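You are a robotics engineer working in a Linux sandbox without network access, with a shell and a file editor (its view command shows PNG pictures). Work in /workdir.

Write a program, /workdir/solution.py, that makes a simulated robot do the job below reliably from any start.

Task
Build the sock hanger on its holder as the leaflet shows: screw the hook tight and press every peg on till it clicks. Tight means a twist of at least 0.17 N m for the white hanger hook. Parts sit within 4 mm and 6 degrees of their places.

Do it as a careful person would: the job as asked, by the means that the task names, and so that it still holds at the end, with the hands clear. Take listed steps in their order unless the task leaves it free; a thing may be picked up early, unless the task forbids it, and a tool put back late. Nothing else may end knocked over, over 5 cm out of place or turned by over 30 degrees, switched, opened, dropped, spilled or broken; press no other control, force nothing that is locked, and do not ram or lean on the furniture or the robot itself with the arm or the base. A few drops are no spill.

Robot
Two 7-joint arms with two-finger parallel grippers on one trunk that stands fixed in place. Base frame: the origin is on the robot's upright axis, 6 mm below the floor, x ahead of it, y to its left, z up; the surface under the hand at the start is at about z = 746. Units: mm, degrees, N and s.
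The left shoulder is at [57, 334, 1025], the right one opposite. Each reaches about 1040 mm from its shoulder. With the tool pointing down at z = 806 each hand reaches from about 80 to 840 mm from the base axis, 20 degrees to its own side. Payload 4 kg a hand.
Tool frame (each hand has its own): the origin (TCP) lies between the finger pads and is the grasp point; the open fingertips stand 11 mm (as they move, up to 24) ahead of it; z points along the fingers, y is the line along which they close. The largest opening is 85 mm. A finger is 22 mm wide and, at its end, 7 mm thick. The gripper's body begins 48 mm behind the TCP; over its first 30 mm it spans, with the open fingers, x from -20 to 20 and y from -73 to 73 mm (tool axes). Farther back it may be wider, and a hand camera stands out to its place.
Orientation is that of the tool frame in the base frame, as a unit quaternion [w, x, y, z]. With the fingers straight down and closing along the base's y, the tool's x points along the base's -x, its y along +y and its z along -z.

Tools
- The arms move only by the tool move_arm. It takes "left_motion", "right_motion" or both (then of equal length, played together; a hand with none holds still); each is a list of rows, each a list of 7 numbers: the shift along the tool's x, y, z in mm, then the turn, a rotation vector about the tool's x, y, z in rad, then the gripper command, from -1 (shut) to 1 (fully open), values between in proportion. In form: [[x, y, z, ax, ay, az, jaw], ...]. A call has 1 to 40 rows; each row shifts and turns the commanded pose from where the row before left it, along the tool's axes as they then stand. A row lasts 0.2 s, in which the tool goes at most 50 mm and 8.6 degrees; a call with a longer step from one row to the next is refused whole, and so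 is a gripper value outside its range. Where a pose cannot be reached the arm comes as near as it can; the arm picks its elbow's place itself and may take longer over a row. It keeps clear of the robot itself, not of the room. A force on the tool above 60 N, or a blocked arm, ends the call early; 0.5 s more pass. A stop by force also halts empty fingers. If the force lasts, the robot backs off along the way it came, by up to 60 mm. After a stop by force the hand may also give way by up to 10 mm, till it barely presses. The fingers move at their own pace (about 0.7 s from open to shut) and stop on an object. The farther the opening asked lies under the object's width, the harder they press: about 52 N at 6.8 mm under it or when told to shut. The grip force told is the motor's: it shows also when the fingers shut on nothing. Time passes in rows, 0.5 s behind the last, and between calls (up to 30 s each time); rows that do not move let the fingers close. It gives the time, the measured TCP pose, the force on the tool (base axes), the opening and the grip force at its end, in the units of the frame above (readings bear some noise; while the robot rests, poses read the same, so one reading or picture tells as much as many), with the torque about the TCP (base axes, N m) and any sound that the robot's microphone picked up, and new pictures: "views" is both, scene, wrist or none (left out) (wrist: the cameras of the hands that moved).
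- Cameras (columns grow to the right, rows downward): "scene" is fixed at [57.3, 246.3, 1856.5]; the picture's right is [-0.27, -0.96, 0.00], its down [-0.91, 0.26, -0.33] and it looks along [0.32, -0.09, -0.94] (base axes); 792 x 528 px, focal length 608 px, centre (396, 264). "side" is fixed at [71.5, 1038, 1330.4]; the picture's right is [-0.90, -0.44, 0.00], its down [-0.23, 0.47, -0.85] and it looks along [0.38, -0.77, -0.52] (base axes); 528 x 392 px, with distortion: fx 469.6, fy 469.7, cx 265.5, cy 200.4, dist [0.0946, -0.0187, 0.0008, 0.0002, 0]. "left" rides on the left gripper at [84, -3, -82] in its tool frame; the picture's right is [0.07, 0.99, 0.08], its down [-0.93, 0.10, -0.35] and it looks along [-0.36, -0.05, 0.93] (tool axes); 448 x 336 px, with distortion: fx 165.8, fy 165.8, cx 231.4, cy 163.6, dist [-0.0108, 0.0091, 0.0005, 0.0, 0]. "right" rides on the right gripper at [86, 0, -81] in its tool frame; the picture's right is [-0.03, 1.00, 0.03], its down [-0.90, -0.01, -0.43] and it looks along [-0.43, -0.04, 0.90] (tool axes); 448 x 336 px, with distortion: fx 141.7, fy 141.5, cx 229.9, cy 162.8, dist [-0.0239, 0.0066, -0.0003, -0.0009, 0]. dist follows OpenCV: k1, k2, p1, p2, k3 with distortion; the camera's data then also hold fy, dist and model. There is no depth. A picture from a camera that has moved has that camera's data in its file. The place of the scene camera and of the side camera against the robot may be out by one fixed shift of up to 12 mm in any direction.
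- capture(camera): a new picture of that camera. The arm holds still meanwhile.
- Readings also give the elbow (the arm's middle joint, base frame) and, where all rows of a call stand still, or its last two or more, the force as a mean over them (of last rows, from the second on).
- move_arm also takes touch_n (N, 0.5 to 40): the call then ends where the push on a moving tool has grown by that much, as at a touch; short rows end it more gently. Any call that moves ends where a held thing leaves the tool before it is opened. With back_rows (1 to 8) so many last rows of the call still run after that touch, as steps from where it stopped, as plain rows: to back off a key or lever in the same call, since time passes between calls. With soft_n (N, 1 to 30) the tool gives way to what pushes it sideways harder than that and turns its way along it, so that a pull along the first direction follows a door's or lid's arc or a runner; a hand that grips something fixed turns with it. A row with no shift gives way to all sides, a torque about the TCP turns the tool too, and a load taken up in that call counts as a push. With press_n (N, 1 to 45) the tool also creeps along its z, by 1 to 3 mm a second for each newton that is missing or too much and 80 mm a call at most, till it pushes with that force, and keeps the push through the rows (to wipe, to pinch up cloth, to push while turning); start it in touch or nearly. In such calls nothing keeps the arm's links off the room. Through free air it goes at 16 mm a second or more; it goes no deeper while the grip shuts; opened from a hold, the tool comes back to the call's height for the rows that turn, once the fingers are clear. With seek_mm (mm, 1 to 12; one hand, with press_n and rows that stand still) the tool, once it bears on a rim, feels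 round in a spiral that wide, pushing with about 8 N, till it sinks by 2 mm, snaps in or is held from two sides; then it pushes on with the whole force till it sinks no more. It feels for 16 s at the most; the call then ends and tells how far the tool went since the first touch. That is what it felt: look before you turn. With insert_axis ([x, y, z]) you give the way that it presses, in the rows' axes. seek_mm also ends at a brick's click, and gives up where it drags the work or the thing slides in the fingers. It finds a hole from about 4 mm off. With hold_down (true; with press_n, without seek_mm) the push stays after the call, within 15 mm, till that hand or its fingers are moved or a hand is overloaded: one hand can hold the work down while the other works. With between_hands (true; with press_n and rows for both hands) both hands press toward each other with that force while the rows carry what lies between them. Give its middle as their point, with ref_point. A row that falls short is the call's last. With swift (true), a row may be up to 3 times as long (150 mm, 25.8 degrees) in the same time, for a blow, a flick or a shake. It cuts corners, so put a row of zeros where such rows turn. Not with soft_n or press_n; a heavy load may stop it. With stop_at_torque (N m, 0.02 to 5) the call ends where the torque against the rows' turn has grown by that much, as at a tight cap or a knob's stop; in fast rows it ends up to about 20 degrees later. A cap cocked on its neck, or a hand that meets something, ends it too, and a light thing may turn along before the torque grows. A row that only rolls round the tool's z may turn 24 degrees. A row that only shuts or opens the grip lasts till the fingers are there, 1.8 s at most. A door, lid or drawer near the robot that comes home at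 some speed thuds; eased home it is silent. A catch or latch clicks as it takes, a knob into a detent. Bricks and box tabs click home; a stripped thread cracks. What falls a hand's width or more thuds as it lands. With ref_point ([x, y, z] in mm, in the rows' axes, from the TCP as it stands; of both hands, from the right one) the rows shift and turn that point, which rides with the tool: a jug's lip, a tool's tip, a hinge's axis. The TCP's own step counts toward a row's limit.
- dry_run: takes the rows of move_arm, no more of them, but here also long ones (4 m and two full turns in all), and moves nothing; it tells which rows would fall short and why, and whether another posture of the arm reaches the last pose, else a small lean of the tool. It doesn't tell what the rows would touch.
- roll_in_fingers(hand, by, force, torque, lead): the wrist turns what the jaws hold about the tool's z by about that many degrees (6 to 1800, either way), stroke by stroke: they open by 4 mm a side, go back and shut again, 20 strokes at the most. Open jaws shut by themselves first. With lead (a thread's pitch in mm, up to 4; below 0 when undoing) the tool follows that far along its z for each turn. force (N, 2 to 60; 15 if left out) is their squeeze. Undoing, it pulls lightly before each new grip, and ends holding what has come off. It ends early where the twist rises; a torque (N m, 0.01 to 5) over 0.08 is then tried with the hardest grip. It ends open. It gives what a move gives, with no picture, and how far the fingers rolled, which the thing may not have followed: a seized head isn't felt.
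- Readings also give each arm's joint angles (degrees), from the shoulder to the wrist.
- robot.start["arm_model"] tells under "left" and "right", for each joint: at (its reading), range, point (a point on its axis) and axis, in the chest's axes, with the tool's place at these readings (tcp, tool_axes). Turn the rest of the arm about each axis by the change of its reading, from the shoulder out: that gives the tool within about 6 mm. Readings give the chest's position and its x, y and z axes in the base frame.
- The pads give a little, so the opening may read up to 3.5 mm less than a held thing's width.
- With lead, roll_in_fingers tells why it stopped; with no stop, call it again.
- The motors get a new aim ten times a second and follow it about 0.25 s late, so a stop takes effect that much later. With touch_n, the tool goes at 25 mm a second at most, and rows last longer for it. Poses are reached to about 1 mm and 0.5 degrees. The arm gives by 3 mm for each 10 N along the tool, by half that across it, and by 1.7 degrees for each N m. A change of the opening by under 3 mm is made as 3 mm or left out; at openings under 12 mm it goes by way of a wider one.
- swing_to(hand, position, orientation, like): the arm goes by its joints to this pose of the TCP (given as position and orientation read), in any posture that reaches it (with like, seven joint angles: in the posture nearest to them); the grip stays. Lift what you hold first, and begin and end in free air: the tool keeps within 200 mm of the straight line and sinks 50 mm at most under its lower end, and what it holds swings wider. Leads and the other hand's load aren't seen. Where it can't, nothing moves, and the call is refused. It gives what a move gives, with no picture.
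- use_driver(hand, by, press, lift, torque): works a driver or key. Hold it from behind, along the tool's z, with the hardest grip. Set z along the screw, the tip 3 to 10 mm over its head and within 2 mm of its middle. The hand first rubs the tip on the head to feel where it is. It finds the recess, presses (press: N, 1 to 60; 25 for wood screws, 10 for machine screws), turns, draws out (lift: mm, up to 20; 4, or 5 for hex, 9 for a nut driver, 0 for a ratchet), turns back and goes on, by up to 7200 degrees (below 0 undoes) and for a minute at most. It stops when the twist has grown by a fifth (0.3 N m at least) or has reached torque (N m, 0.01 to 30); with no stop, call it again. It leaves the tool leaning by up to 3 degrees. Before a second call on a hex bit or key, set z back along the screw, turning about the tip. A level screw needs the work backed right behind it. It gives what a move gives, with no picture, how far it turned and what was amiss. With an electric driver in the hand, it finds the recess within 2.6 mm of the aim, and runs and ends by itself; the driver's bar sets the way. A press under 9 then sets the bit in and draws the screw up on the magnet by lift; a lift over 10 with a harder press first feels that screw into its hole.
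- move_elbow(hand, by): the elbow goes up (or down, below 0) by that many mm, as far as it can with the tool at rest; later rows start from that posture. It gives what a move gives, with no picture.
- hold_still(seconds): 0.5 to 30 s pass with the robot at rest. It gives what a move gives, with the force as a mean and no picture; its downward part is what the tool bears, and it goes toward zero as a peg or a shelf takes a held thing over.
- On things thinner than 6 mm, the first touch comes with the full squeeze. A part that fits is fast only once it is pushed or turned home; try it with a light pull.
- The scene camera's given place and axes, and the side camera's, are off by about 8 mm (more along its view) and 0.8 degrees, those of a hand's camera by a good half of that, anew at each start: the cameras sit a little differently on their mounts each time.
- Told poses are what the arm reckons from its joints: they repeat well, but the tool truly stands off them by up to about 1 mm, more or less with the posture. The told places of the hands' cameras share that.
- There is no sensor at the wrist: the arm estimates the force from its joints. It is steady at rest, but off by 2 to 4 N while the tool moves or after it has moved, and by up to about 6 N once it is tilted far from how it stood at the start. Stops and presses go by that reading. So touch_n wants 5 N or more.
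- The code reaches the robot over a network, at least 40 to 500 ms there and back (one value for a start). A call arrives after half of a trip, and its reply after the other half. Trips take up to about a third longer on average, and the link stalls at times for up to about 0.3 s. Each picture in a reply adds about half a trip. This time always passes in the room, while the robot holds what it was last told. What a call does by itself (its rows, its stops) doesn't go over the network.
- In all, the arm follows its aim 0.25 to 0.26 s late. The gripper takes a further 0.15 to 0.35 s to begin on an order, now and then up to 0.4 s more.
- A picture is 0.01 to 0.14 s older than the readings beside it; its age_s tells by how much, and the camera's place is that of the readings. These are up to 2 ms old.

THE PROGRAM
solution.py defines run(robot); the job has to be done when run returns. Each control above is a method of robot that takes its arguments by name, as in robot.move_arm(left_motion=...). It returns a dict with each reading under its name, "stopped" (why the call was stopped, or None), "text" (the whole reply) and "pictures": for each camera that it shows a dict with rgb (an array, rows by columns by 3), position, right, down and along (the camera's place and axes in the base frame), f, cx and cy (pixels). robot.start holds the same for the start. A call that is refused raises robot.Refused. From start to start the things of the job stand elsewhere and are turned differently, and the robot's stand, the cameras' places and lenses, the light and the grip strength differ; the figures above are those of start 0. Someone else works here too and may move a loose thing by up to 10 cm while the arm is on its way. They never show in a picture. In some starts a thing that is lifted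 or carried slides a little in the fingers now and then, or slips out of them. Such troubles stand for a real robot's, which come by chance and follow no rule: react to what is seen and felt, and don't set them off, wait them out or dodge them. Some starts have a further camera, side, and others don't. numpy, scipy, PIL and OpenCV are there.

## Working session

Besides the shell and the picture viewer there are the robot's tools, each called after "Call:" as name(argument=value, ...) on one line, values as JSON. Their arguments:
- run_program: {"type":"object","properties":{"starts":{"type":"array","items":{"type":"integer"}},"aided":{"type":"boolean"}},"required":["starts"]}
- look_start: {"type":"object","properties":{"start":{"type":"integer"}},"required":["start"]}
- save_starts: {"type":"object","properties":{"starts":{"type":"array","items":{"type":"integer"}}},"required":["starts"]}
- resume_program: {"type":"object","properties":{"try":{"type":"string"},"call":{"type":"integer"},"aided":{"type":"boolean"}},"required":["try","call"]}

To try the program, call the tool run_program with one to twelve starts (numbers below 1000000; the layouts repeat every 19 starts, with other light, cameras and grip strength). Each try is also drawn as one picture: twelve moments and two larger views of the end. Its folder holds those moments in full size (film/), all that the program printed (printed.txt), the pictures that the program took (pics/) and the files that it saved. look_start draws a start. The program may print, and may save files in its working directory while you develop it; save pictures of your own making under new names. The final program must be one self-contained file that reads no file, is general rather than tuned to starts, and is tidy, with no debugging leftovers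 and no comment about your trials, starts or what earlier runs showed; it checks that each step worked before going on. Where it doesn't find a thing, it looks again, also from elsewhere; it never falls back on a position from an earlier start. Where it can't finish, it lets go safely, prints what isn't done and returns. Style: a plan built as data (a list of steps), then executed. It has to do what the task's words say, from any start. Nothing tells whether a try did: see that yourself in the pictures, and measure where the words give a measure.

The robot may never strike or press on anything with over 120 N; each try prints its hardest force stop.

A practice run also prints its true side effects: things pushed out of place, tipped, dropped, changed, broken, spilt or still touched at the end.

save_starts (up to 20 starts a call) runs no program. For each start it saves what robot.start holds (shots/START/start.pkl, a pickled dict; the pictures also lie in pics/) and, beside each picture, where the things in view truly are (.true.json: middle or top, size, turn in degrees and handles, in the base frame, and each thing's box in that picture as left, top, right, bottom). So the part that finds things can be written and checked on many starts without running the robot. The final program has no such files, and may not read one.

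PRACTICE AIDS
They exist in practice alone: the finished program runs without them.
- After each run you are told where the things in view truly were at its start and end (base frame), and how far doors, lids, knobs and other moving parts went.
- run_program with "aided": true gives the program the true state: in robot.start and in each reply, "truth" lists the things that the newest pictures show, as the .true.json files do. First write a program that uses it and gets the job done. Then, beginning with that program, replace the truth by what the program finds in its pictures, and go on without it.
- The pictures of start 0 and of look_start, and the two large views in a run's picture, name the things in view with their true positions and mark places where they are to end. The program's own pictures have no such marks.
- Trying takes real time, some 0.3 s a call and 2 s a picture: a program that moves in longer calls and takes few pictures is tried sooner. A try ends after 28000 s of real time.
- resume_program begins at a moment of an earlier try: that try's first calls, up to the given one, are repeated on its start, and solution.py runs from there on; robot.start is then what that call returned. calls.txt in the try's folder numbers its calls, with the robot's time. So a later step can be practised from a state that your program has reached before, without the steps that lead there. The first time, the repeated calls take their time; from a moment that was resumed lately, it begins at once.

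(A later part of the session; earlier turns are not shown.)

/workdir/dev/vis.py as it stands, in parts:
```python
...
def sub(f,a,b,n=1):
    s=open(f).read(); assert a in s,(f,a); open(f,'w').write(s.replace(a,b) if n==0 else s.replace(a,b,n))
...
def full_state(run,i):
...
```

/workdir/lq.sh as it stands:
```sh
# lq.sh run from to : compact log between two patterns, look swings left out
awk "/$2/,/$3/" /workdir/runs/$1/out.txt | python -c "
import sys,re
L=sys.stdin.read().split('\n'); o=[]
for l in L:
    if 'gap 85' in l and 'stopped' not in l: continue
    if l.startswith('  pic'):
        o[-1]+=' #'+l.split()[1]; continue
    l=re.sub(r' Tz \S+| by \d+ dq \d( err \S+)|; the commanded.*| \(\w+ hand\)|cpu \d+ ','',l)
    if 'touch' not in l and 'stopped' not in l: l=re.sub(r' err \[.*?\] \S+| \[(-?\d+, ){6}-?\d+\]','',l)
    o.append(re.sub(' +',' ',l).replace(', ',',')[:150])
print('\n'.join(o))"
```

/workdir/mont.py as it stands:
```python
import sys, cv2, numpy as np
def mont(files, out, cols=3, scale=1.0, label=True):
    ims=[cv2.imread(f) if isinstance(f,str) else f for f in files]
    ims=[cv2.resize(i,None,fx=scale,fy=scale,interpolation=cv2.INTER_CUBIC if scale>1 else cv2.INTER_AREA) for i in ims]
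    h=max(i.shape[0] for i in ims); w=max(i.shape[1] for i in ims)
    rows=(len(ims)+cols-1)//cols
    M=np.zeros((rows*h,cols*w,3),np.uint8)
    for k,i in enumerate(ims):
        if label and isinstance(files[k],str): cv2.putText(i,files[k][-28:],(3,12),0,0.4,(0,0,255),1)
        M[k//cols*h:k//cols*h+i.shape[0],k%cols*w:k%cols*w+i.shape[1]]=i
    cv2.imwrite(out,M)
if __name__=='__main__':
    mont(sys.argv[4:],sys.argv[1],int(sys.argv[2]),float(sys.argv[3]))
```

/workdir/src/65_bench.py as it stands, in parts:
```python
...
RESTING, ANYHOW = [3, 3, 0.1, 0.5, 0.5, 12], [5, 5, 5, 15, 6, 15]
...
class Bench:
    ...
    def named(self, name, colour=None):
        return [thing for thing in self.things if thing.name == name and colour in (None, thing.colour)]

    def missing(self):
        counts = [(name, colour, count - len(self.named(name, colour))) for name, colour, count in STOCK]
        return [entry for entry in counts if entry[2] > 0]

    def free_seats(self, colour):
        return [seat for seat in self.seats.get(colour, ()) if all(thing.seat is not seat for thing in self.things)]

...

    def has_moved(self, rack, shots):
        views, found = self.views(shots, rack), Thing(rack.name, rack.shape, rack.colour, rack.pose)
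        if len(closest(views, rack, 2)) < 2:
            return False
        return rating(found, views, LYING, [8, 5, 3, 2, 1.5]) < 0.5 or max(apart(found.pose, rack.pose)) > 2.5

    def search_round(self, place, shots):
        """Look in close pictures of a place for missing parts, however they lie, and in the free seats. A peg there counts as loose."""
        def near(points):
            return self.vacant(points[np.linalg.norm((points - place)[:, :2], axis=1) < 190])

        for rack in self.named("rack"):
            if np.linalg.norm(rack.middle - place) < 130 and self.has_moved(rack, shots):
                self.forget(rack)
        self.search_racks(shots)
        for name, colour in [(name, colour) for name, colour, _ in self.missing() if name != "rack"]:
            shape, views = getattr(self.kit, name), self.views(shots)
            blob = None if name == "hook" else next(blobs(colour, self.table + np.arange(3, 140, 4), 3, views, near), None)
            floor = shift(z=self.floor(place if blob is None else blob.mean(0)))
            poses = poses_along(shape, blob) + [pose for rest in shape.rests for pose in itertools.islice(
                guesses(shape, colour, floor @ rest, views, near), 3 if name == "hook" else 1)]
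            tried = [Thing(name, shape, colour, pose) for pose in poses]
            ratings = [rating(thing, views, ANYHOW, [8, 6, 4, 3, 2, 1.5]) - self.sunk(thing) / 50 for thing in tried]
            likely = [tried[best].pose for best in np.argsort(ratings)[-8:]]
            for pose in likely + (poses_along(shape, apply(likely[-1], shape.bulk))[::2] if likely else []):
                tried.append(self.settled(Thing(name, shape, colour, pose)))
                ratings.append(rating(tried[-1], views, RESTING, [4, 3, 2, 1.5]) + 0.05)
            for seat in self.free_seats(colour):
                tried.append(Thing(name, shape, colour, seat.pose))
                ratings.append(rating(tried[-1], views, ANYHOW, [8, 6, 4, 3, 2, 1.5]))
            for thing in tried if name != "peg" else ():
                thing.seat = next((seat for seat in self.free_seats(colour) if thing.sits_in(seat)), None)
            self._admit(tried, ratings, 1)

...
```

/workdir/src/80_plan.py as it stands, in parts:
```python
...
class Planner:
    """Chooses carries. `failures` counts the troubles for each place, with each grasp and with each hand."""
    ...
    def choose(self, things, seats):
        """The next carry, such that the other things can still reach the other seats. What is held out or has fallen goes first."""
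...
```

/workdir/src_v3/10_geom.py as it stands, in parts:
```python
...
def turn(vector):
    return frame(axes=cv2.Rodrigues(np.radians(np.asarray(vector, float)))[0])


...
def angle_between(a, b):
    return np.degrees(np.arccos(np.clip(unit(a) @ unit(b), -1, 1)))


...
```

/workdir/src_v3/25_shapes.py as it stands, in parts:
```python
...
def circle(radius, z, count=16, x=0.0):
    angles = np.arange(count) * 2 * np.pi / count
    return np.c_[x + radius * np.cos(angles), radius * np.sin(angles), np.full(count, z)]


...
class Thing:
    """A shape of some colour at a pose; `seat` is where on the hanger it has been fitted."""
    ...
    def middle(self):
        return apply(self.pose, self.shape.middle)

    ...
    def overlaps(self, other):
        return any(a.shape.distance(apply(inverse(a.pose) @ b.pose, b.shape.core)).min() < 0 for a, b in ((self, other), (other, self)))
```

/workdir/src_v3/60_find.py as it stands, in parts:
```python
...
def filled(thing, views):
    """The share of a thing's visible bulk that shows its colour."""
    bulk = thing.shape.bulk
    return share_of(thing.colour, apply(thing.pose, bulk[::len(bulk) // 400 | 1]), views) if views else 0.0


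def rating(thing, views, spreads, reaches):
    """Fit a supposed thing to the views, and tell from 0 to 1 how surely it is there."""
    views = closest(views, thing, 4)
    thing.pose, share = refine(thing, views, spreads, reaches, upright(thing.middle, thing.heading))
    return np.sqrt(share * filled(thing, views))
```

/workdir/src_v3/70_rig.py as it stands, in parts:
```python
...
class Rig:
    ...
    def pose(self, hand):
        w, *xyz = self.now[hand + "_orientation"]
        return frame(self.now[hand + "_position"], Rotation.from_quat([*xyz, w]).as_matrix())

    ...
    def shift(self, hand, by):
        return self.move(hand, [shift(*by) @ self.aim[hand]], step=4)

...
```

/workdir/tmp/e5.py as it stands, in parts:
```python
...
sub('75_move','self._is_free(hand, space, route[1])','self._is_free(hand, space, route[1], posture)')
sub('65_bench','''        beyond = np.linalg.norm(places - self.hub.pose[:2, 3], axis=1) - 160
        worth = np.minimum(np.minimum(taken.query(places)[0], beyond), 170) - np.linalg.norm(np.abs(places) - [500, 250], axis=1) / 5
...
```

```bash
cd /workdir && cat src/90_job.py
```

```text
# ---------------------------------------------------------------- the job

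class Job:
    """The steps of the work. Each may be called again after trouble."""

    def __init__(self, robot):
        self.rig = Rig(robot)
        self.shots = [self.rig.shot(camera, picture) for camera, picture in robot.start["pictures"].items()]
        self.bench = self.mover = self.planner = self.fitter = self.colours = None
        self.holders, self.attempt = [], 0

    def find_holder(self):
        rig = self.rig
        if self.attempt:
            for hand in HANDS:
                aside = upright([330 + 60 * self.attempt, 330 * SIDE[hand], NOMINAL_TABLE + 420], 0) @ FINGERS_DOWN
                rig.swing(hand, aside, rig.arms[hand].best([aside])[0])
            self.shots = [rig.capture(shot.name) for shot in self.shots]
        self.bench = Bench(shift(*spot_holder(self.shots)), 1.0, self.shots)
        unknown = Shape([box(-280, 300, -600, 600, 0, 5)], grain=20)
        self.bench.things.append(Thing("all that may stand about", unknown, "white", self.bench.hub.pose))
        self.mover, self.shots = Mover(rig, self.bench), []

    def survey(self, hand):
        """Look at the leaflet, at the holder from all sides, which also trues the camera, and at the hand's side of the table."""
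        rig, bench, look = self.rig, self.bench, self.mover.look
        hub, side, way = bench.hub.pose[:3, 3], SIDE[hand], -np.copysign(1, rig.joints(hand)[6])
        home = heading(rig.arms[hand].shoulder - hub) + 12 * self.attempt
        shots = look(hand, apply(bench.face, [-40 * side, 140, 0]), 290, 150 * way, -35 * bench.leaflet.pose[:3, 0])
        round_hub = [shot for roll, bearing, lean in [(135, 70, 22), (45, 25, 22), (-45, -25, 22), (-135, -70, 22), (-70, 0, 0)]
                     for shot in look(hand, hub, 220, roll * way, lean * turn((home + bearing) * Z)[:3, 0])]
        pose, scale, fix, share = measure_holder(round_hub, hub)
        if share < 0.75:
            raise Trouble("the holder's outline does not fit the pictures")
        rig.fix[hand], bench.hub.pose = fix, pose
        self.holders.append((pose, scale))
        for shot in shots + round_hub:
            shot.pose = shot.told @ fix
        self.shots += shots + round_hub + self.look_over(hand)

    def look_over(self, hand):
        places = [(-60, 230), (150, 230), (150, 430), (-60, 430)]
        return [shot for x, y in places for shot in
                self.mover.look(hand, self.bench.hub.pose[:3, 3] + [x, SIDE[hand] * y, -80], 330, 50 * wrap(self.attempt, 3))]

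    def read_leaflet(self):
        if self.attempt:
            self.shots += self.mover.look(HANDS[self.attempt % 2], apply(self.bench.face, [0, 100, 0]), 230, 90,
                                          -35 * self.bench.leaflet.pose[:3, 0])
        poses, scales = zip(*self.holders)
        self.bench = Bench(between(poses[0], poses[-1], 0.5), np.mean(scales), self.shots)
        self.colours = peg_colours(self.shots, self.bench.face)
        self.bench.take_stock(self.shots)
        self.bench.leads += self.bench.traces(self.shots)
        self.mover.bench = self.bench
        self.planner = Planner(self.mover)
        self.fitter = Fitter(self.planner)

    def inspect(self, place):
        """Search close pictures of a place from all sides."""
        shots = []
        for hand in sorted(HANDS, key=lambda hand: -SIDE[hand] * place[1]):
            if len(shots) < 3 and SIDE[hand] * place[1] > -330:
                self.rig.grip(hand, OPEN)
                home = heading(self.rig.arms[hand].shoulder - place)
                for bearing in np.r_[-115, -40, 40, 115] + 15 * wrap(self.attempt, 3):
                    shots += self.mover.look(hand, place, 240, bearing, 38 * turn((home + bearing) * Z)[:3, 0])
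        if shots:
            self.bench.search_round(place, shots)

    def follow_leads(self):
        leads, self.bench.leads, done = self.bench.leads, [], []
        for lead in leads:
            if self.bench.missing() and all(np.linalg.norm(lead - other) > 90 for other in done):
                self.inspect(lead)
                done.append(lead)

    def find_parts(self):
        """Look for what is missing: where it was lost, then all over the table, then wherever its colour shows."""
        bench, shots = self.bench, []
        self.follow_leads()
        for hand in sorted(HANDS, key=self.mover.parked.__contains__):
            if bench.missing():
                self.rig.grip(hand, OPEN)
                shots += self.look_over(hand)
                if shots:
                    bench.take_stock(shots)
        if shots:
            bench.leads += bench.traces(shots)
            self.follow_leads()
        if bench.missing():
            raise Trouble("not found: " + ", ".join(f"{count} {name}" for name, _, count in bench.missing()))

    def fit(self, name, colour, count):
        """Carry parts of a kind to their seats till `count` of them are there."""
        for _ in range(12):
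            self.find_parts()
            things = self.bench.named(name, colour)
            loose = [thing for thing in things if not thing.seat]
            if len(things) - len(loose) >= count:
                return
            self.fitter.carry_out(self.planner.choose(loose, self.bench.free_seats(colour)))
        raise Trouble(f"the {name} does not get to its seat")

    def screw_hook(self):
        if self.attempt:
            for hook in self.bench.named("hook"):
                self.bench.forget(hook)
        self.fit("hook", "plastic", 1)
        self.fitter.screw(*self.bench.named("hook"))

    def square_hanger(self):
        """Screwing and pressing turn the hanger a little on its holder: set the arms back over the posts."""
        bench, arms = self.bench, self.bench.named("arm")
        for _ in range(9):
            hand = min(HANDS, key=self.mover.parked.__contains__) if self.attempt < 2 else HANDS[self.attempt % 2]
            self.rig.grip(hand, OPEN)
            shots = [shot for roll in (60, -60) for shot in self.mover.look(hand, bench.hub.pose[:3, 3], 270, roll + 15 * self.attempt)]
            if not shots or sum(self.fitter.sight(arm, shots) is None for arm in arms) > 2:
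                raise Trouble("the arms are not seen in their places")
            worst = max(arms, key=lambda arm: abs(bench.skew(arm)))
            if abs(bench.skew(worst)) < min(1.8 + 0.4 * self.attempt, 3):
                return
            self.fitter.square(worst)

    def fit_peg(self, pin, count):
        bench, colour = self.bench, self.colours[pin]
        bench.seats.setdefault(colour, [Seat(arm, bench.kit.peg_seat(pin)) for arm in bench.named("arm")])
        if max(abs(bench.skew(arm)) for arm in bench.named("arm")) > OFF_POST - 0.5:
            self.find_parts()
            self.square_hanger()
        self.fit("peg", colour, count)
        for peg in bench.named("peg", colour):
            if peg.seat and not peg.seat.clicked:
                self.fitter.press_home(peg)

    def withdraw(self):
        for hand in HANDS if self.mover else ():
            self.mover.park(hand)

    def recover(self):
        """After trouble: bring the empty hands clear, and put back what is still held."""
        rig, mover, fitter = self.rig, self.mover, self.fitter
        if not fitter:
            return
        back = fitter.way_back
        holding = back.hand if back and rig.gap(back.hand) > 2 else None
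        if back:
            back.thing.pose = fitter.load_pose(back.hand)
        for hand in sorted(set(HANDS) - mover.parked - {holding}, key=mover.loads.__contains__):
            fitter.let_go(hand, touch_n=15)
        if holding:
            mover.park(OTHER[holding])
            fitter.lift(holding)
            fitter.lay_down(back)
        if back:
            fitter.way_back = None
            self.bench.forget(back.thing)
        if fitter.latest:
            self.planner.blame(fitter.latest)
            if not fitter.latest.thing.seat:
                self.bench.forget(fitter.latest.thing)

    def set_down(self):
        """Lower what could not be put back onto whatever is below it."""
        for hand in list(self.mover.loads) if self.mover else ():
            self.rig.move(hand, [shift(z=-400) @ self.rig.aim[hand]], step=5, touch_n=6)
            self.fitter.let_go(hand)


Step = namedtuple("Step", "what do arguments", defaults=[()])
ATTEMPTS = 8
POOR_PICTURE = (ValueError, IndexError, cv2.error)  # how a fit ends that has nothing to go by

PLAN = [
    Step("find the holder", Job.find_holder),
    *(Step(f"look round with the {hand} hand", Job.survey, (hand,)) for hand in HANDS),
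    Step("read the leaflet", Job.read_leaflet),
    Step("find all parts", Job.find_parts),
    *(Step(f"fit arm {count}", Job.fit, ("arm", "teal", count)) for count in range(1, 7)),
    Step("set the hook on the hub", Job.fit, ("hook", "plastic", 1)),
    Step("screw the hook tight", Job.screw_hook),
    Step("square the hanger for the inner pegs", Job.square_hanger),
    *(Step(f"press on inner peg {count}", Job.fit_peg, (0, count)) for count in range(1, 7)),
    Step("square the hanger for the outer pegs", Job.square_hanger),
    *(Step(f"press on outer peg {count}", Job.fit_peg, (1, count)) for count in range(1, 7)),
    Step("leave the hanger square on its holder", Job.square_hanger),
    Step("take the hands away", Job.withdraw),
]
GIVING_UP = [Job.recover, Job.set_down, Job.withdraw]


def run(robot):
    job, mishaps = Job(robot), (Trouble, robot.Refused, *POOR_PICTURE)
    for number, step in enumerate(PLAN):
        for job.attempt in range(ATTEMPTS):
            try:
                if job.attempt:
                    job.recover()
                step.do(job, *step.arguments)
                break
            except mishaps as trouble:
                print(f"Could not {step.what} yet: {trouble}")
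        else:
            for action in GIVING_UP:
                with suppress(*mishaps):
                    action(job)
            print("Not done: " + "; ".join(step.what for step in PLAN[number:]))
            return
    print("The hanger is built.")
```

```bash
cd /workdir && cat src/80_plan.py && grep -n "class Thing" -A48 src/25_shapes.py
```

```text
# ---------------------------------------------------------------- choosing part, hand, grasp and seat

HOVER, BACKING, PLAY, BARRED, HOPELESS = 45.0, 85.0, 11.0, 100.0, 25.0
LIFT = {"arm": 50.0, "hook": 50.0, "peg": 100.0}
HANDLE = {"arm": (101, 0, 6), "hook": (0, 0, 35), "peg": (0, -12.3, -64)}
PEG_END = np.array([0, -12.3, -89])
Carry = namedtuple("Carry", "thing seat hand grasp")
by_cost = itemgetter(0)


class Grasp:
    """The tool's pose against a part, the width between the fingers there, and how awkward it is.

    The tool comes and goes straight down and up, unless the grasp has `ways` of its own for that.
    """

    def __init__(self, pose, width, cost, ways=None):
        self.pose, self.width, self.cost, self.ways = pose, width, cost, ways
        self.opening = width + PLAY if width else SHUT


def pinches(at, width, cost, tilts, beyond=None, aside=0.0):
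    """Grasps that close along the y axis of `at` and lean about it, with the camera on its +x side.

    The tips reach `beyond` its origin, which lies `aside` of their middle; or else they reach down to its level.
    """
    found = []
    for tilt in tilts:
        depth = -11 * np.tan(np.radians(abs(tilt))) if beyond is None else beyond
        pose = at @ turn(tilt * Y) @ shift(-aside * np.sign(tilt), 0, finger_tip(width) - depth) @ FINGERS_DOWN
        found.append(Grasp(pose, width, cost + (tilt / 40) ** 2 + max(tilt, 0) / 40))
    return found


@lru_cache(maxsize=None)
def grasps(kit, name):
    """The good ways to hold a part for fitting it."""
    size, tilts, found = kit.scale, (0, -12, -24, -36, -48, -58, 12, 24, 36), []
    for side in (0, 180):
        if name == "arm":
            for x, cost in ((42, 0), (54, 0.3), (101, 2)):
                found += pinches(upright((x * size, 0, 3), side), 8 * size, cost + (180 - side) / 200, tilts)
        elif name == "peg":
            found += pinches(upright((0, -3.6 * size, -7.5 * size), side), 20.2 * size, side / 900, tilts, 7.5 * size)
            for flat in (90 - Kit.CAP_FLAT, 90 + Kit.CAP_FLAT):
                found += pinches(upright((0, 0, -12.5 * size), side + flat), 12.7 * size, 1.5, (0, -12, -24, -34, 12, 24), -0.8)
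        else:
            for angle in range(-84, 85, 12):
                wire = shift(z=Kit.RING_HEIGHT * size) @ turn(angle * Y) @ shift(z=Kit.RING_RADIUS * size)
                hidden = angle < -12 if side == 0 else angle > 12
                found += pinches(wire @ turn(side * Z), 2 * Kit.WIRE * size, (angle / 80) ** 2 + 3 * hidden, [0], 13.5)
    skin = getattr(kit, name).skin
    return [grasp for grasp in found if gripper(round(grasp.width + 4)).distance(apply(inverse(grasp.pose), skin)).min() > 0]


POKES = [poke for yaw in range(0, 360, 30) for poke in pinches(turn(yaw * Z), SHUT, 0, (0, -24, -38, -52, 24), 0, 9.5)]


def strokes(name, tool):
    """The tool's poses on its way straight down to a part or a seat."""
    return [shift(z=rise) @ tool for rise in (LIFT[name], LIFT[name] / 3, 0)]


def backed(tool):
    """The tool's pose when it has drawn back, without sinking, from a part in the air."""
    return shift(*BACKING * unit(np.maximum(-tool[:3, 2], [-1, -1, 0]))) @ tool


class Planner:
    """Chooses carries. `failures` counts the troubles for each place, with each grasp and with each hand."""

    def __init__(self, mover):
        self.mover, self.bench, self.failures, self.visited = mover, mover.bench, Counter(), []

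    def blame(self, carry):
        self.failures.update(itertools.product(carry[:2], carry[2:]))

    def crossing(self, hand, place):
        """The cost of reaching across, above all where the other hand may have to help."""
        across = -SIDE[hand] * place.pose[1, 3]
        if self.bench.overhangs(place):
            return max(across + SIDE[hand] * self.bench.hub.pose[1, 3], 0) / 40
        return max(across - 100, 0) / 100

    def costs(self, name, options, place, *without):
        """For each grasp and hand: how awkward it is at a part or seat, and the wrist's roll there."""
        mover, alone = self.mover, isinstance(place, Seat)
        busy = [hand for hand in HANDS if mover.is_busy(hand) and not alone]
        space = mover.space(*without, hands=busy)
        costs, rolls = np.full((len(options), 2), BARRED), np.zeros((len(options), 2))
        for number, grasp in enumerate(options):
            path = strokes(name, place.pose @ grasp.pose)
            _, lopsided, upward, _ = path[-1][2]
            if upward > 0.05 or abs(lopsided) > 0.35:
                continue
            for side, hand in enumerate(HANDS):
                posture, cost = mover.best(hand, path[::2], alone)
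                cost += self.failures[place, grasp] + self.failures[place, hand] / 2 + self.crossing(hand, place)
                costs[number, side], rolls[number, side] = BARRED if hand in busy else min(cost, BARRED), posture[6]
            if costs[number].min() < BARRED:
                room = min([space.room(gripper(round(grasp.opening)), pose) for pose in path]
                           + [space.room(gripper(round(grasp.width)), path[-1])])
                costs[number] += grasp.cost + max(0, 7 - room) / 4 + (room < 1) * HOPELESS + 1 + upward
        return costs, rolls

    def carry_costs(self, name, sources, seats, *without):
        """For each source, seat, good grasp and hand: the carry's cost. A peg's good grasps are known to clear its arm."""
        options = grasps(self.bench.kit, name)
        picks = np.array([self.costs(name, options, source, source, *without) for source in sources])[:, None]
        puts = np.array([self.costs(name, options, seat, *without, *[seat.parent] * (name == "peg"),
                                    *[source for source in sources if apart(source.pose, seat.pose)[0] < 30]) for seat in seats])[None]
        return (picks + puts)[:, :, 0] + np.abs(picks - puts)[:, :, 1] / 300 + [0.4 * (hand in self.mover.parked) for hand in HANDS]

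    def choose(self, things, seats):
        """The next carry, such that the other things can still reach the other seats. What is held out or has fallen goes first."""
        name, mover = things[0].name, self.mover
        fallen = [thing for thing in things if thing.pose[2, 2] < 0.9 or self.bench.perch(thing)]
        urgent = ([thing for thing, _ in mover.loads.values()] + fallen)[:1]
        things = urgent or things
        perch = self.bench.perch(things[0])
        costs = self.carry_costs(name, things, seats, *urgent, perch and perch.parent)
        least = costs.min((2, 3))
        pairs = [pair for pair in zip(*linear_sum_assignment(least ** 1.5)) if least[pair] < HOPELESS]
        if not pairs:
            return self.detour(things[least.min(1).argmin()], seats)

        def carry(pair):
            number, side = np.unravel_index(costs[pair].argmin(), costs[pair].shape)
            return Carry(things[pair[0]], seats[pair[1]], HANDS[side], grasps(self.bench.kit, name)[number])

        def turn_in_line(pair):
            """Parts on or under the hanger go first, then those of the hand that is at work, the awkward ones first."""
            thing = things[pair[0]]
            reach = np.linalg.norm(apply(thing.pose, thing.shape.core)[:, :2] - self.bench.hub.pose[:2, 3], axis=1).min()
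            return min(reach, 200 if name == "arm" else 160), carry(pair).hand in mover.parked, -least[pair]

        return carry(min(pairs, key=turn_in_line))

    def snatches(self, thing):
        """Rough grasps that have room and differ from each other, the best first.

        Each is the tool's pose, its opening, the pose to which the fingers turn the thing, and whether they hold it firmly.
        """
        space, others, found = self.mover.space(), self.mover.space(thing), []
        points = apply(thing.pose, [self.bench.kit.scale * np.array(HANDLE[thing.name]), *thing.shape.core])
        for point, askew in itertools.product(points, range(-60, 61, 10)):
            at = upright([*point[:2], max(point[2] - 10, others.floor(point) + 2)], thing.heading + askew)
            turned, opening = at @ turn(askew * Z) @ inverse(at) @ thing.pose, 28 + abs(askew) // 5
            if askew and others.room(thing.shape, shift(z=6) @ turned) < 0:
                continue
            off = np.linalg.norm(point - points[0])
            cost = abs(askew) / 8 + min(off, 20) / 6
            for side in (0, 180):
                for grasp in pinches(at @ turn(side * Z), 12, cost, (24, 0, -20, -36, -50, -62, -70), 0, 11):
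                    if space.room(gripper(opening), grasp.pose) > 0.5:
                        room = others.room(gripper(opening), grasp.pose @ shift(z=-12))
                        found.append((grasp.cost - min(room, 7) / 2, grasp.pose, opening, turned, off < 9 and abs(askew) < 25))
        tools = []
        for _, tool, *rest in sorted(found, key=by_cost):
            if all(max(apart(tool, other)) > 7 for other in tools) and min(self.mover.best(hand, [tool])[1] for hand in HANDS) < HOPELESS:
                tools.append(tool)
                yield tool, *rest

    def clearing(self, thing, hand, grasp, spots, onward=0.0):
        """The cost and the carry of laying a thing down on the best of the spots."""
        costs = np.array([self.costs(thing.name, [grasp], spot, thing)[0][0, HANDS.index(hand)] for spot in spots]) + onward
        return costs.min(), Carry(thing, spots[costs.argmin()], hand, grasp)

    def meeting(self, thing, hand, grasp):
        """The cost and the carry of holding a thing out upright, for the other hand to take it."""
        mover, arms, found = self.mover, self.mover.rig.arms, [(BARRED, thing.pose)]
        space, fingers = mover.space(thing), gripper(round(grasp.opening))
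        giver = Space([apply(grasp.pose, fingers.skin)], -np.inf, (-np.inf, np.inf))
        takes = [take for take in grasps(self.bench.kit, thing.name) if take.cost < 1.2 and
                 min(giver.room(gripper(round(take.opening)), pose) for pose in strokes(thing.name, take.pose)) > 10]
        over_table = max(self.bench.hub.pose[0, 3] - 70, 400) + np.r_[0, 100]
        for x, y, z, yaw in itertools.product(over_table, (-160, 0, 160), (240, 340), range(0, 360, 30)) if takes else ():
            pose = upright((x, y, self.bench.table + z), yaw) @ shift(*-thing.shape.middle)
            tools = [pose @ grasp.pose, backed(pose @ grasp.pose)]
            posture, cost = mover.best(hand, tools)
            off_trunk = apply(tools[0], -arms[hand].hand * Z)[0] > 220
            if cost < 2 and off_trunk and min(space.room(thing.shape, pose), *(space.room(fingers, tool) for tool in tools)) >= AMPLE:
                beside = arms[hand].links(tuple(posture))
                costs = [arms[OTHER[hand]].best(strokes(thing.name, pose @ take.pose)[::2], beside)[1] for take in takes]
                found.append((cost + min(costs) + np.minimum(costs, 4).mean(), pose))
        cost, pose = min(found, key=by_cost)
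        return cost, Carry(thing, self.bench.spot(pose), hand, grasp)

    def detour(self, thing, seats):
        """A carry that brings an awkwardly lying thing to where it will lie better, or to the other hand.

        It has no hand if none can get at the thing.
        """
        mover, found = self.mover, []
        if mover.loads:
            raise Trouble(f"the other hand cannot take the {thing.name} over")
        spots = self.bench.spots(thing)
        onward = np.minimum(self.carry_costs(thing.name, spots, seats, thing).min((1, 2, 3)) / 2, 15)
        for tool, opening, turned, firm in itertools.islice(self.snatches(thing), 30):
            fingers = gripper(opening), np.eye(4)
            way_in = mover.space().escape(tool, [fingers])[::-1] if len(found) < 6 else []
            way_out = way_in and mover.space(thing).escape(shift(z=4) @ tool, [fingers, (thing.shape, inverse(tool) @ turned)])
            grasp = Grasp(inverse(turned) @ tool, opening - PLAY, len(found) / 2, (way_in, way_out))
            for hand in HANDS if way_out else ():
                reach = mover.best(hand, [way_in[0], tool, way_out[-1]])[1] + self.crossing(hand, thing)
                if reach < HOPELESS:
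                    goals = [self.clearing(thing, hand, grasp, spots, onward)] + ([self.meeting(thing, hand, grasp)] if firm else [])
                    cost, carry = min(goals, key=by_cost)
                    found += [(reach + cost + grasp.cost, carry)] * int(cost < HOPELESS)
        return self.in_turn(found, thing) if found else Carry(thing, None, None, None)

    def in_turn(self, found, thing):
        """The cheapest of the found ways, or the next one each time that the thing is met at the same place again."""
        again = sum(np.linalg.norm(place - thing.middle) < 10 for place in self.visited)
        self.visited.append(thing.middle)
        return sorted(found, key=by_cost)[again % len(found)][1]

    def sticks(self, thing, hand):
        """What a hand can push with: its shut fingers or a peg. Each is a cost, the carry that borrows it, the riders and the end."""
        yield 0, Carry(None, None, hand, None), [(gripper(0), np.eye(4))], shift(z=finger_tip(SHUT) + 9) @ FINGERS_DOWN
        options = grasps(self.bench.kit, "peg")
        if pegs := [peg for peg in self.bench.named("peg") if not peg.seat and peg is not thing]:
            costs = np.array([self.costs("peg", options, peg, peg)[0][:, HANDS.index(hand)] for peg in pegs])
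            which, number = np.unravel_index(costs.argmin(), costs.shape)
            peg, grasp = pegs[which], options[number]
            riders = [(gripper(round(grasp.width)), np.eye(4)), (peg.shape, inverse(grasp.pose))]
            end = inverse(grasp.pose) @ shift(*self.bench.kit.scale * PEG_END)
            yield costs.min(), Carry(peg, self.bench.spot(peg.pose), hand, grasp), riders, end

    def shoves(self, thing, stick, riders, end):
        """Strokes by which a stick's end pushes a thing out: what is left to wish for, and the tool's first and last pose."""
        space, others = self.mover.space(stick), self.mover.space(stick, thing)
        centre, hub = apply(thing.pose, thing.shape.bulk.mean(0)), self.bench.hub.pose[:3, 3]
        at = [*centre[:2], others.floor(centre) + 7]
        tools = [upright(at, yaw) @ turn(tilt * Y) @ turn(roll * Z) @ inverse(end)
                 for tilt, yaw, roll in itertools.product((25, 45, 60), range(0, 360, 10), range(0, 360, 90))]
        ways = apply(turn(thing.heading * Z), circle(1, 0, 12))
        tools = [tool for tool in tools if any(others.room_for(riders, shift(*by * ways[0]) @ tool) > 2 for by in (0, -40, 40))]
        for way in ways:
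            free = others.leeway([(thing.shape, np.eye(4))], shift(*16 * way + 6 * Z) @ thing.pose, way, 64) + 24
            for tool in tools if free > 30 and way @ unit((centre - hub) * [1, 1, 0]) > -0.4 else ():
                back = next((by for by in range(16, 80, 8) if space.room_for(riders[-1:], shift(*(4 - by) * way) @ tool) > 2), 0)
                first = shift(*-back * way) @ tool
                if back and (length := others.leeway(riders, first, way, free + 8)) > 20:
                    out = np.linalg.norm((centre + (length - 10) * way - hub)[:2])
                    yield max(0, 100 - out) / 10 - length / 100, first, shift(*length * way) @ first

    def shove(self, thing):
        """How to get at a thing with a stick, if at all: the carry that borrows the stick, and the tool's way."""
        mover, found = self.mover, []
        for effort, carry, riders, end in (stick for hand in HANDS for stick in self.sticks(thing, hand)):
            ranked = [(effort + lack + mover.best(carry.hand, stroke)[1], stroke)
                      for lack, *stroke in self.shoves(thing, carry.thing, riders, end)]
            for cost, (first, last) in sorted(ranked, key=by_cost)[:4]:
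                if way := cost < HOPELESS and mover.space(carry.thing).escape(first, riders):
                    found.append((cost, (carry, way[::-1] + [last])))
        return self.in_turn(found, thing) if found else None

    def make_room(self, thing):
        """The carry that sets aside the nearest loose part beside a thing."""
        beside = [(np.linalg.norm(other.middle - thing.middle), other) for other in self.bench.things
                  if other.name in LIFT and not other.seat and other is not thing]
        for _, other in sorted((entry for entry in beside if entry[0] < 150), key=by_cost):
            spots = self.bench.spots(other)
            costs = self.carry_costs(other.name, [other], spots, other)[0]
            if costs.min() < HOPELESS:
                which, number, side = np.unravel_index(costs.argmin(), costs.shape)
                return Carry(other, spots[which], HANDS[side], grasps(self.bench.kit, other.name)[number])
        self.bench.forget(thing)
        raise Trouble(f"no hand can get at the loose {thing.name}")

    def hold(self, things, options):
        """The easiest way for a free hand to get at one of these fitted parts."""
        costs = np.array([self.costs(thing.name, options, thing, thing)[0] for thing in things])
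        costs += [0.4 * (hand in self.mover.parked) for hand in HANDS]
        which, number, side = np.unravel_index(costs.argmin(), costs.shape)
        if costs.min() >= HOPELESS:
            raise Trouble(f"no free hand can get at a fitted {things[0].name}")
        return Carry(things[which], things[which].seat, HANDS[side], options[number])


165:class Thing:
166-    """A shape of some colour at a pose; `seat` is where on the hanger it has been fitted."""
167-
168-    def __init__(self, name, shape, colour, pose):
169-        self.name, self.shape, self.colour, self.pose, self.seat = name, shape, colour, pose, None
170-
171-    @property
172-    def solids(self):
173-        return placed(self.pose, self.shape.solids)
174-
175-    @property
176-    def middle(self):
177-        return apply(self.pose, self.shape.middle)
178-
179-    @property
180-    def heading(self):
181-        """The way its length points."""
182-        return heading(self.pose[:3, np.ptp(self.shape.corners, axis=0).argmax()])
183-
184-    def sits_in(self, seat):
185-        return np.less(apart(self.pose, seat.pose), {"arm": (4, 6), "hook": (11, 15), "peg": (4, 4.5)}[self.name]).all()
186-
187-    def overlaps(self, other):
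188-        return any(a.shape.distance(apply(inverse(a.pose) @ b.pose, b.shape.core)).min() < 0 for a, b in ((self, other), (other, self)))
189-
190-
```

```bash
cd /workdir && cat dev/vis.py dev/ed.py && sh lq.sh 038_start133 'set the hook' 'ZZZ' | grep -v "swing\|move" | head -60
```

```text
import sys,pickle,glob,time,json
sys.path[:0]=['/workdir','/workdir/dev']
from mont import mont
for _f in sorted(glob.glob('/workdir/src/*.py')): exec(compile(open(_f).read(),_f,'exec'))
np.set_printoptions(suppress=True,precision=2,linewidth=170)
def pose_of(r,h):
    q=r[h+'_orientation']; return frame(r[h+'_position'],Rotation.from_quat([*q[1:],q[0]]).as_matrix())
def overlay(shot,uvs,size=560,box=None,pad=12):
    allp=np.vstack([u for u in uvs if len(u)]) if box is None else np.array(box,float)
    allp=np.clip(allp,0,shot.size-1)
    lo=allp.min(0)-pad; hi=allp.max(0)+pad; w=(hi-lo).max(); lo=(lo+hi)/2-w/2; s=size/w
    M=np.array([[s,0,-lo[0]*s],[0,s,-lo[1]*s]])
    m=cv2.warpAffine(np.clip(shot.rgb,0,255).astype(np.uint8)[...,::-1],M,(size,size),flags=cv2.INTER_CUBIC)
    for uv,col in zip(uvs,[(0,0,255),(255,0,0),(0,255,0),(255,0,255)]*9):
        for u in uv: cv2.circle(m,tuple(int(x) for x in np.round((u-lo)*s*4)),4,col,-1,cv2.LINE_AA,2)
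    return m
def show(ims,cols=3): mont(ims,'/workdir/tmp/a.png',cols,1.0)
class _R: pass
def records(run):
    f=open((glob.glob(f'/workdir/runs/{run}/log.pks')+glob.glob(f'/workdir/runs/{run}*/log.pks'))[0],'rb'); L=[]
    while True:
        try: L.append(pickle.load(f))
        except EOFError: return L
def shots_of(run,usefix=True):
    L=records(run); r=_R(); r.start=L[0]['read']; rig=Rig(r); S=[]
    for c in L:
        rig.now=c['read']
        if usefix: rig.fix[c['hand']]=c['fix']
        s=rig.shot(c['hand'],c); s.tag=c['tag']; s.rec=c; S.append(s)
    return rig,S
def pic(s,i=''):
    m=np.clip(s.rgb,0,255).astype(np.uint8)[...,::-1].copy(); cv2.putText(m,f'{i} {s.tag}',(3,12),0,0.45,(0,0,255),1); return m
def calibrated(run):
    rig,S=shots_of(run); cal=pickle.load(open(f'/workdir/runs/{run}/cal.pkl','rb'))
    for s in S:
        if s.name in cal: s.pose=s.told@cal[s.name][2]
    return rig,S,cal['left'][0],(cal['left'][1]+cal['right'][1])/2
def tri(obs):
    A=np.zeros((3,3)); b=np.zeros(3)
    for s,uv in obs:
        d=s.rays(np.array(uv,float)); M=np.eye(3)-np.outer(d,d); A+=M; b+=M@s.pose[:3,3]
    return np.linalg.solve(A,b)
RUNS=[r.split('/')[-2] for r in sorted(glob.glob('/workdir/runs/*/cal.pkl'))]
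def best_shots(S,p,n):
    ok=[s for s in S if s.name in HANDS and s.shows(s.project(p),15) and lookup(heights(s,s.robot),s.project(p))==0]
    return sorted(ok,key=lambda s:np.linalg.norm(s.local(p)))[:n]
def around(s,p,r,size,uvs=()):
    u=s.project(p); w=r*s.focal[0]/s.local(p)[2]; return overlay(s,list(uvs),size=size,box=[u-w,u+w],pad=0)
def sub(f,a,b,n=1):
    s=open(f).read(); assert a in s,(f,a); open(f,'w').write(s.replace(a,b) if n==0 else s.replace(a,b,n))
def bench_at(s):
    c=s.rec; b=Bench.__new__(Bench); b.kit=Kit(c['scale']); b.things=[]
    for n,col,p,seat in c['things']:
        sh={'holder':b.kit.stand,'leaflet':Shape([box(0,1,0,1,0,1)])}.get(n) or getattr(b.kit,n); t=Thing(n,sh,col,p); t.seat=seat or None; b.things.append(t)
    b.stand,b.hub,b.leaflet=b.things[:3]; b.table=b.stand.pose[2,3]+c['scale']*Kit.TABLE; b.load=None; b.leads=[]; b.used=[t.middle for t in b.things[3:]]; b.seats={}
    for h,(i,held) in c['loads'].items():
        b.load=b.things[i]; b.load.pose=(s.tool if h==s.name else pose_of(c['read'],h))@held
    return b
def drawn(s,i='',k=1.0,paint=None):
    m=np.clip(s.rgb,0,255).astype(np.uint8)[...,::-1].copy()
    b=bench_at(s) if 'things' in s.rec else None
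    if paint:
        if b: b.views([s])
        m=(np.dstack([s.paint(paint)]*3)*255).astype(np.uint8)
    k*=448/m.shape[1]; m=cv2.resize(m,None,fx=k,fy=k,interpolation=cv2.INTER_CUBIC)
    for t in (b.things[3:] if b else []):
        try: P,N=in_sight(s,*outline(s,t.solids),b.views([s],t)[0][1])
        except Exception: continue
        for u in s.project(P)[::3]: cv2.circle(m,tuple(int(x) for x in (u+.5)*k),0 if k<1.3 else 1,(0,0,255),-1)
    cv2.putText(m,f'{i} {s.tag}',(3,12),0,0.45,(0,0,255),1); return m
def state(run,i=-1):
    rig,S=shots_of(run); s=S[i]; b=bench_at(s); rig.now=s.rec['read']; rig.aim={h:rig.pose(h) for h in HANDS}
    H=[x for x in S if x.tag=='look' and 'things' not in x.rec]
    for x in H: x.pose=x.told@rig.fix[x.name]
    b.leaflet,b.face=find_leaflet(H,b.stand.pose[:3,3],b.table); b.things[2]=b.leaflet
    return rig,S,b,Mover(rig,b)
def full_state(run,i):
    rig,S,b,m=state(run,i); b.used=[t.middle for t in bench_at([s for s in S if 'things' in s.rec][0]).things[3:]]
    b.seats={"teal":[Seat(b.hub,b.kit.arm_seat(k)) for k in range(6)],"plastic":[Seat(b.hub,upright(8.5*b.kit.scale*Z,y)) for y in range(0,360,20)]}
    cols=peg_colours([s for s in S if s.tag=='look' and 'things' not in s.rec],b.face)
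    for kind in('arm','hook','peg'):
        if kind=='peg' and all(a.seat for a in b.named('arm')):
            for pin,c in enumerate(cols): b.seats[c]=[Seat(a,b.kit.peg_seat(pin)) for a in b.named('arm')]
        for t in b.named(kind):
            if t.seat: t.seat=min(b.free_seats(t.colour),key=lambda s:sum(apart(s.pose,t.pose))); t.seat.clicked=kind=='peg'
    return rig,S,b,m
def sub(f,a,b,n=1):
    f='/workdir/src/'+f+'.py' if '/' not in f else f
    s=open(f).read(); assert a in s,(f,a); open(f,'w').write(s.replace(a,b) if n==0 else s.replace(a,b,n))
def block(f,a,b,new):
    f='/workdir/src/'+f+'.py' if '/' not in f else f
    s=open(f).read(); i=s.index(a); j=s.index(b,i+1) if b else len(s); open(f,'w').write(s[:i]+new+s[j:])
STEP set the hook on the hub 0 call 164
 > choose left at [325.9,586.1,779.4] to [453.8,159.4,872.2] hub tilt 48 w 9
 > confirm true[1.3,-1.5,0.0] -158 t94 [1.1,-0.4,-0.1,-2.4,-0.1,-0.3] q0.96
Could not set the hook on the hub yet: FORCED
STEP set the hook on the hub 1 call 179 #53 #54 #55 #56
 > search_round [452.2,164.4,837.0] [('hook','plastic',1)] arm true[-0.2,0.9,-1.5] 1 t0 True #57 #58 #59 #60
 > take_stock [('hook','plastic',1)] #61 #62 #63 #64
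 > take_stock [('hook','plastic',1)] #65 #66 #67 #68
 > search_round [257.0,723.5,763.3] [('hook','plastic',1)] arm true[-0.2,0.9,-1.5] 1 t0 True
Could not set the hook on the hub yet: not found: 1 hook
STEP set the hook on the hub 2 call 221 #69 #70 #71 #72
 > take_stock [('hook','plastic',1)] #73 #74 #75 #76
 > take_stock [('hook','plastic',1)] #77 #78 #79 #80
 > search_round [243.4,641.6,763.6] [('hook','plastic',1)] arm true[-0.2,0.9,-1.5] 1 t0 True
Could not set the hook on the hub yet: not found: 1 hook
STEP set the hook on the hub 3 call 251 #81 #82 #83 #84
 > take_stock [('hook','plastic',1)] #85 #86 #87 #88
 > take_stock [('hook','plastic',1)] #89 #90 #91 #92
 > search_round [259.7,719.2,763.3] [('hook','plastic',1)] arm true[-0.2,0.9,-1.5] 1 t0 True
Could not set the hook on the hub yet: not found: 1 hook
STEP set the hook on the hub 4 call 282 #93 #94 #95 #96
 > take_stock [('hook','plastic',1)] #97 #98 #99 #100
 > take_stock [('hook','plastic',1)] #101 #102 #103
 > search_round [239.3,704.8,763.1] [('hook','plastic',1)] arm true[-0.2,0.9,-1.5] 1 t0 True
Could not set the hook on the hub yet: not found: 1 hook
STEP set the hook on the hub 5 call 311 #104 #105 #106 #107
 > take_stock [('hook','plastic',1)] #108 #109 #110 #111
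 > take_stock [('hook','plastic',1)] #112 #113 #114 #115
 > search_round [243.8,643.0,763.6] [('hook','plastic',1)] arm true[-0.2,0.9,-1.5] 1 t0 True
Could not set the hook on the hub yet: not found: 1 hook
STEP set the hook on the hub 6 call 341 #116 #117 #118 #119
 > take_stock [('hook','plastic',1)] #120 #121 #122 #123
 > take_stock [('hook','plastic',1)] #124 #125 #126 #127
 > search_round [257.4,715.1,763.2] [('hook','plastic',1)] arm true[-0.2,0.9,-1.5] 1 t0 True
Could not set the hook on the hub yet: not found: 1 hook
STEP set the hook on the hub 7 call 372 #128 #129 #130 #131
 > take_stock [('hook','plastic',1)] #132 #133 #134 #135
 > take_stock [('hook','plastic',1)] #136 #137 #138
 > search_round [240.8,727.4,763.5] [('hook','plastic',1)] arm true[-0.2,0.9,-1.5] 1 t0 True
Could not set the hook on the hub yet: not found: 1 hook
Not done: set the hook on the hub; screw the hook tight; square the hanger for the inner pegs; press on inner peg 1; press on inner peg 2; press on in
```

```bash
cd /workdir && cp -r src src_v4 && cat > tmp/e1.py <<'E'
import sys; sys.path.insert(0,'dev')
from ed import *
sub('65_bench','''            tried = [Thing(name, shape, colour, pose) for pose in poses]
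            ratings = [rating(thing, views, ANYHOW, [8, 6, 4, 3, 2, 1.5]) - self.sunk''','''            tried = [Thing(name, shape, colour, pose) for pose in poses] + (self.cocked_hooks(views) if name == "hook" else [])
            ratings = [rating(thing, views, ANYHOW, [8, 6, 4, 3, 2, 1.5]) - self.sunk''')
sub('65_bench','''    def has_moved(self''','''    def cocked_hooks(self, views):
        """The likeliest ways in which the hook could lean on the hub's stud."""
        hooks = [Thing("hook", self.kit.hook, "plastic", seat.pose @ shift(z=6) @ turn(lean))
                 for seat in self.seats["plastic"] for lean in circle(18, 0, 8)]
        return heapq.nlargest(8, hooks, key=lambda hook: filled(hook, views))

    def has_moved(self''')
E
python tmp/e1.py; cat > tmp/k12.py <<'E'
exec(open('dev/vis.py').read())
rig,S,b,m=full_state('038_start133',53); t0=time.time()
_a=b._admit
def adm(tried,ratings,count):
    for k in np.argsort(ratings)[::-1][:4]:
        t=tried[k]; print(t.name,round(ratings[k],2),t.middle.round(),round(angle_between(t.pose[:3,2],Z)),bool(t.seat),[o.name for o in b.things if t.overlaps(o)])
    _a(tried,ratings,count)
b._admit=adm
b.search_round(np.array([452.2,164.4,837.0]),S[53:57]); print(time.time()-t0,b.missing())
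if b.named('hook'):
    p=Planner(m); c=p.choose(b.named('hook'),b.free_seats('plastic')); print(c.hand,c.grasp.pose,c.grasp.ways,c.seat.parent.name,(c.thing.pose@c.grasp.pose)[2])
E
OMP_NUM_THREADS=1 python tmp/k12.py
```

```text
hook 0.94 [432. 159. 927.] 18 False ['hub']
hook 0.94 [432. 159. 927.] 18 False ['hub']
hook 0.9 [432. 159. 927.] 18 False ['hub']
hook 0.9 [432. 159. 927.] 18 False ['hub']
15.441674947738647 [('hook', 'plastic', 1)]
```

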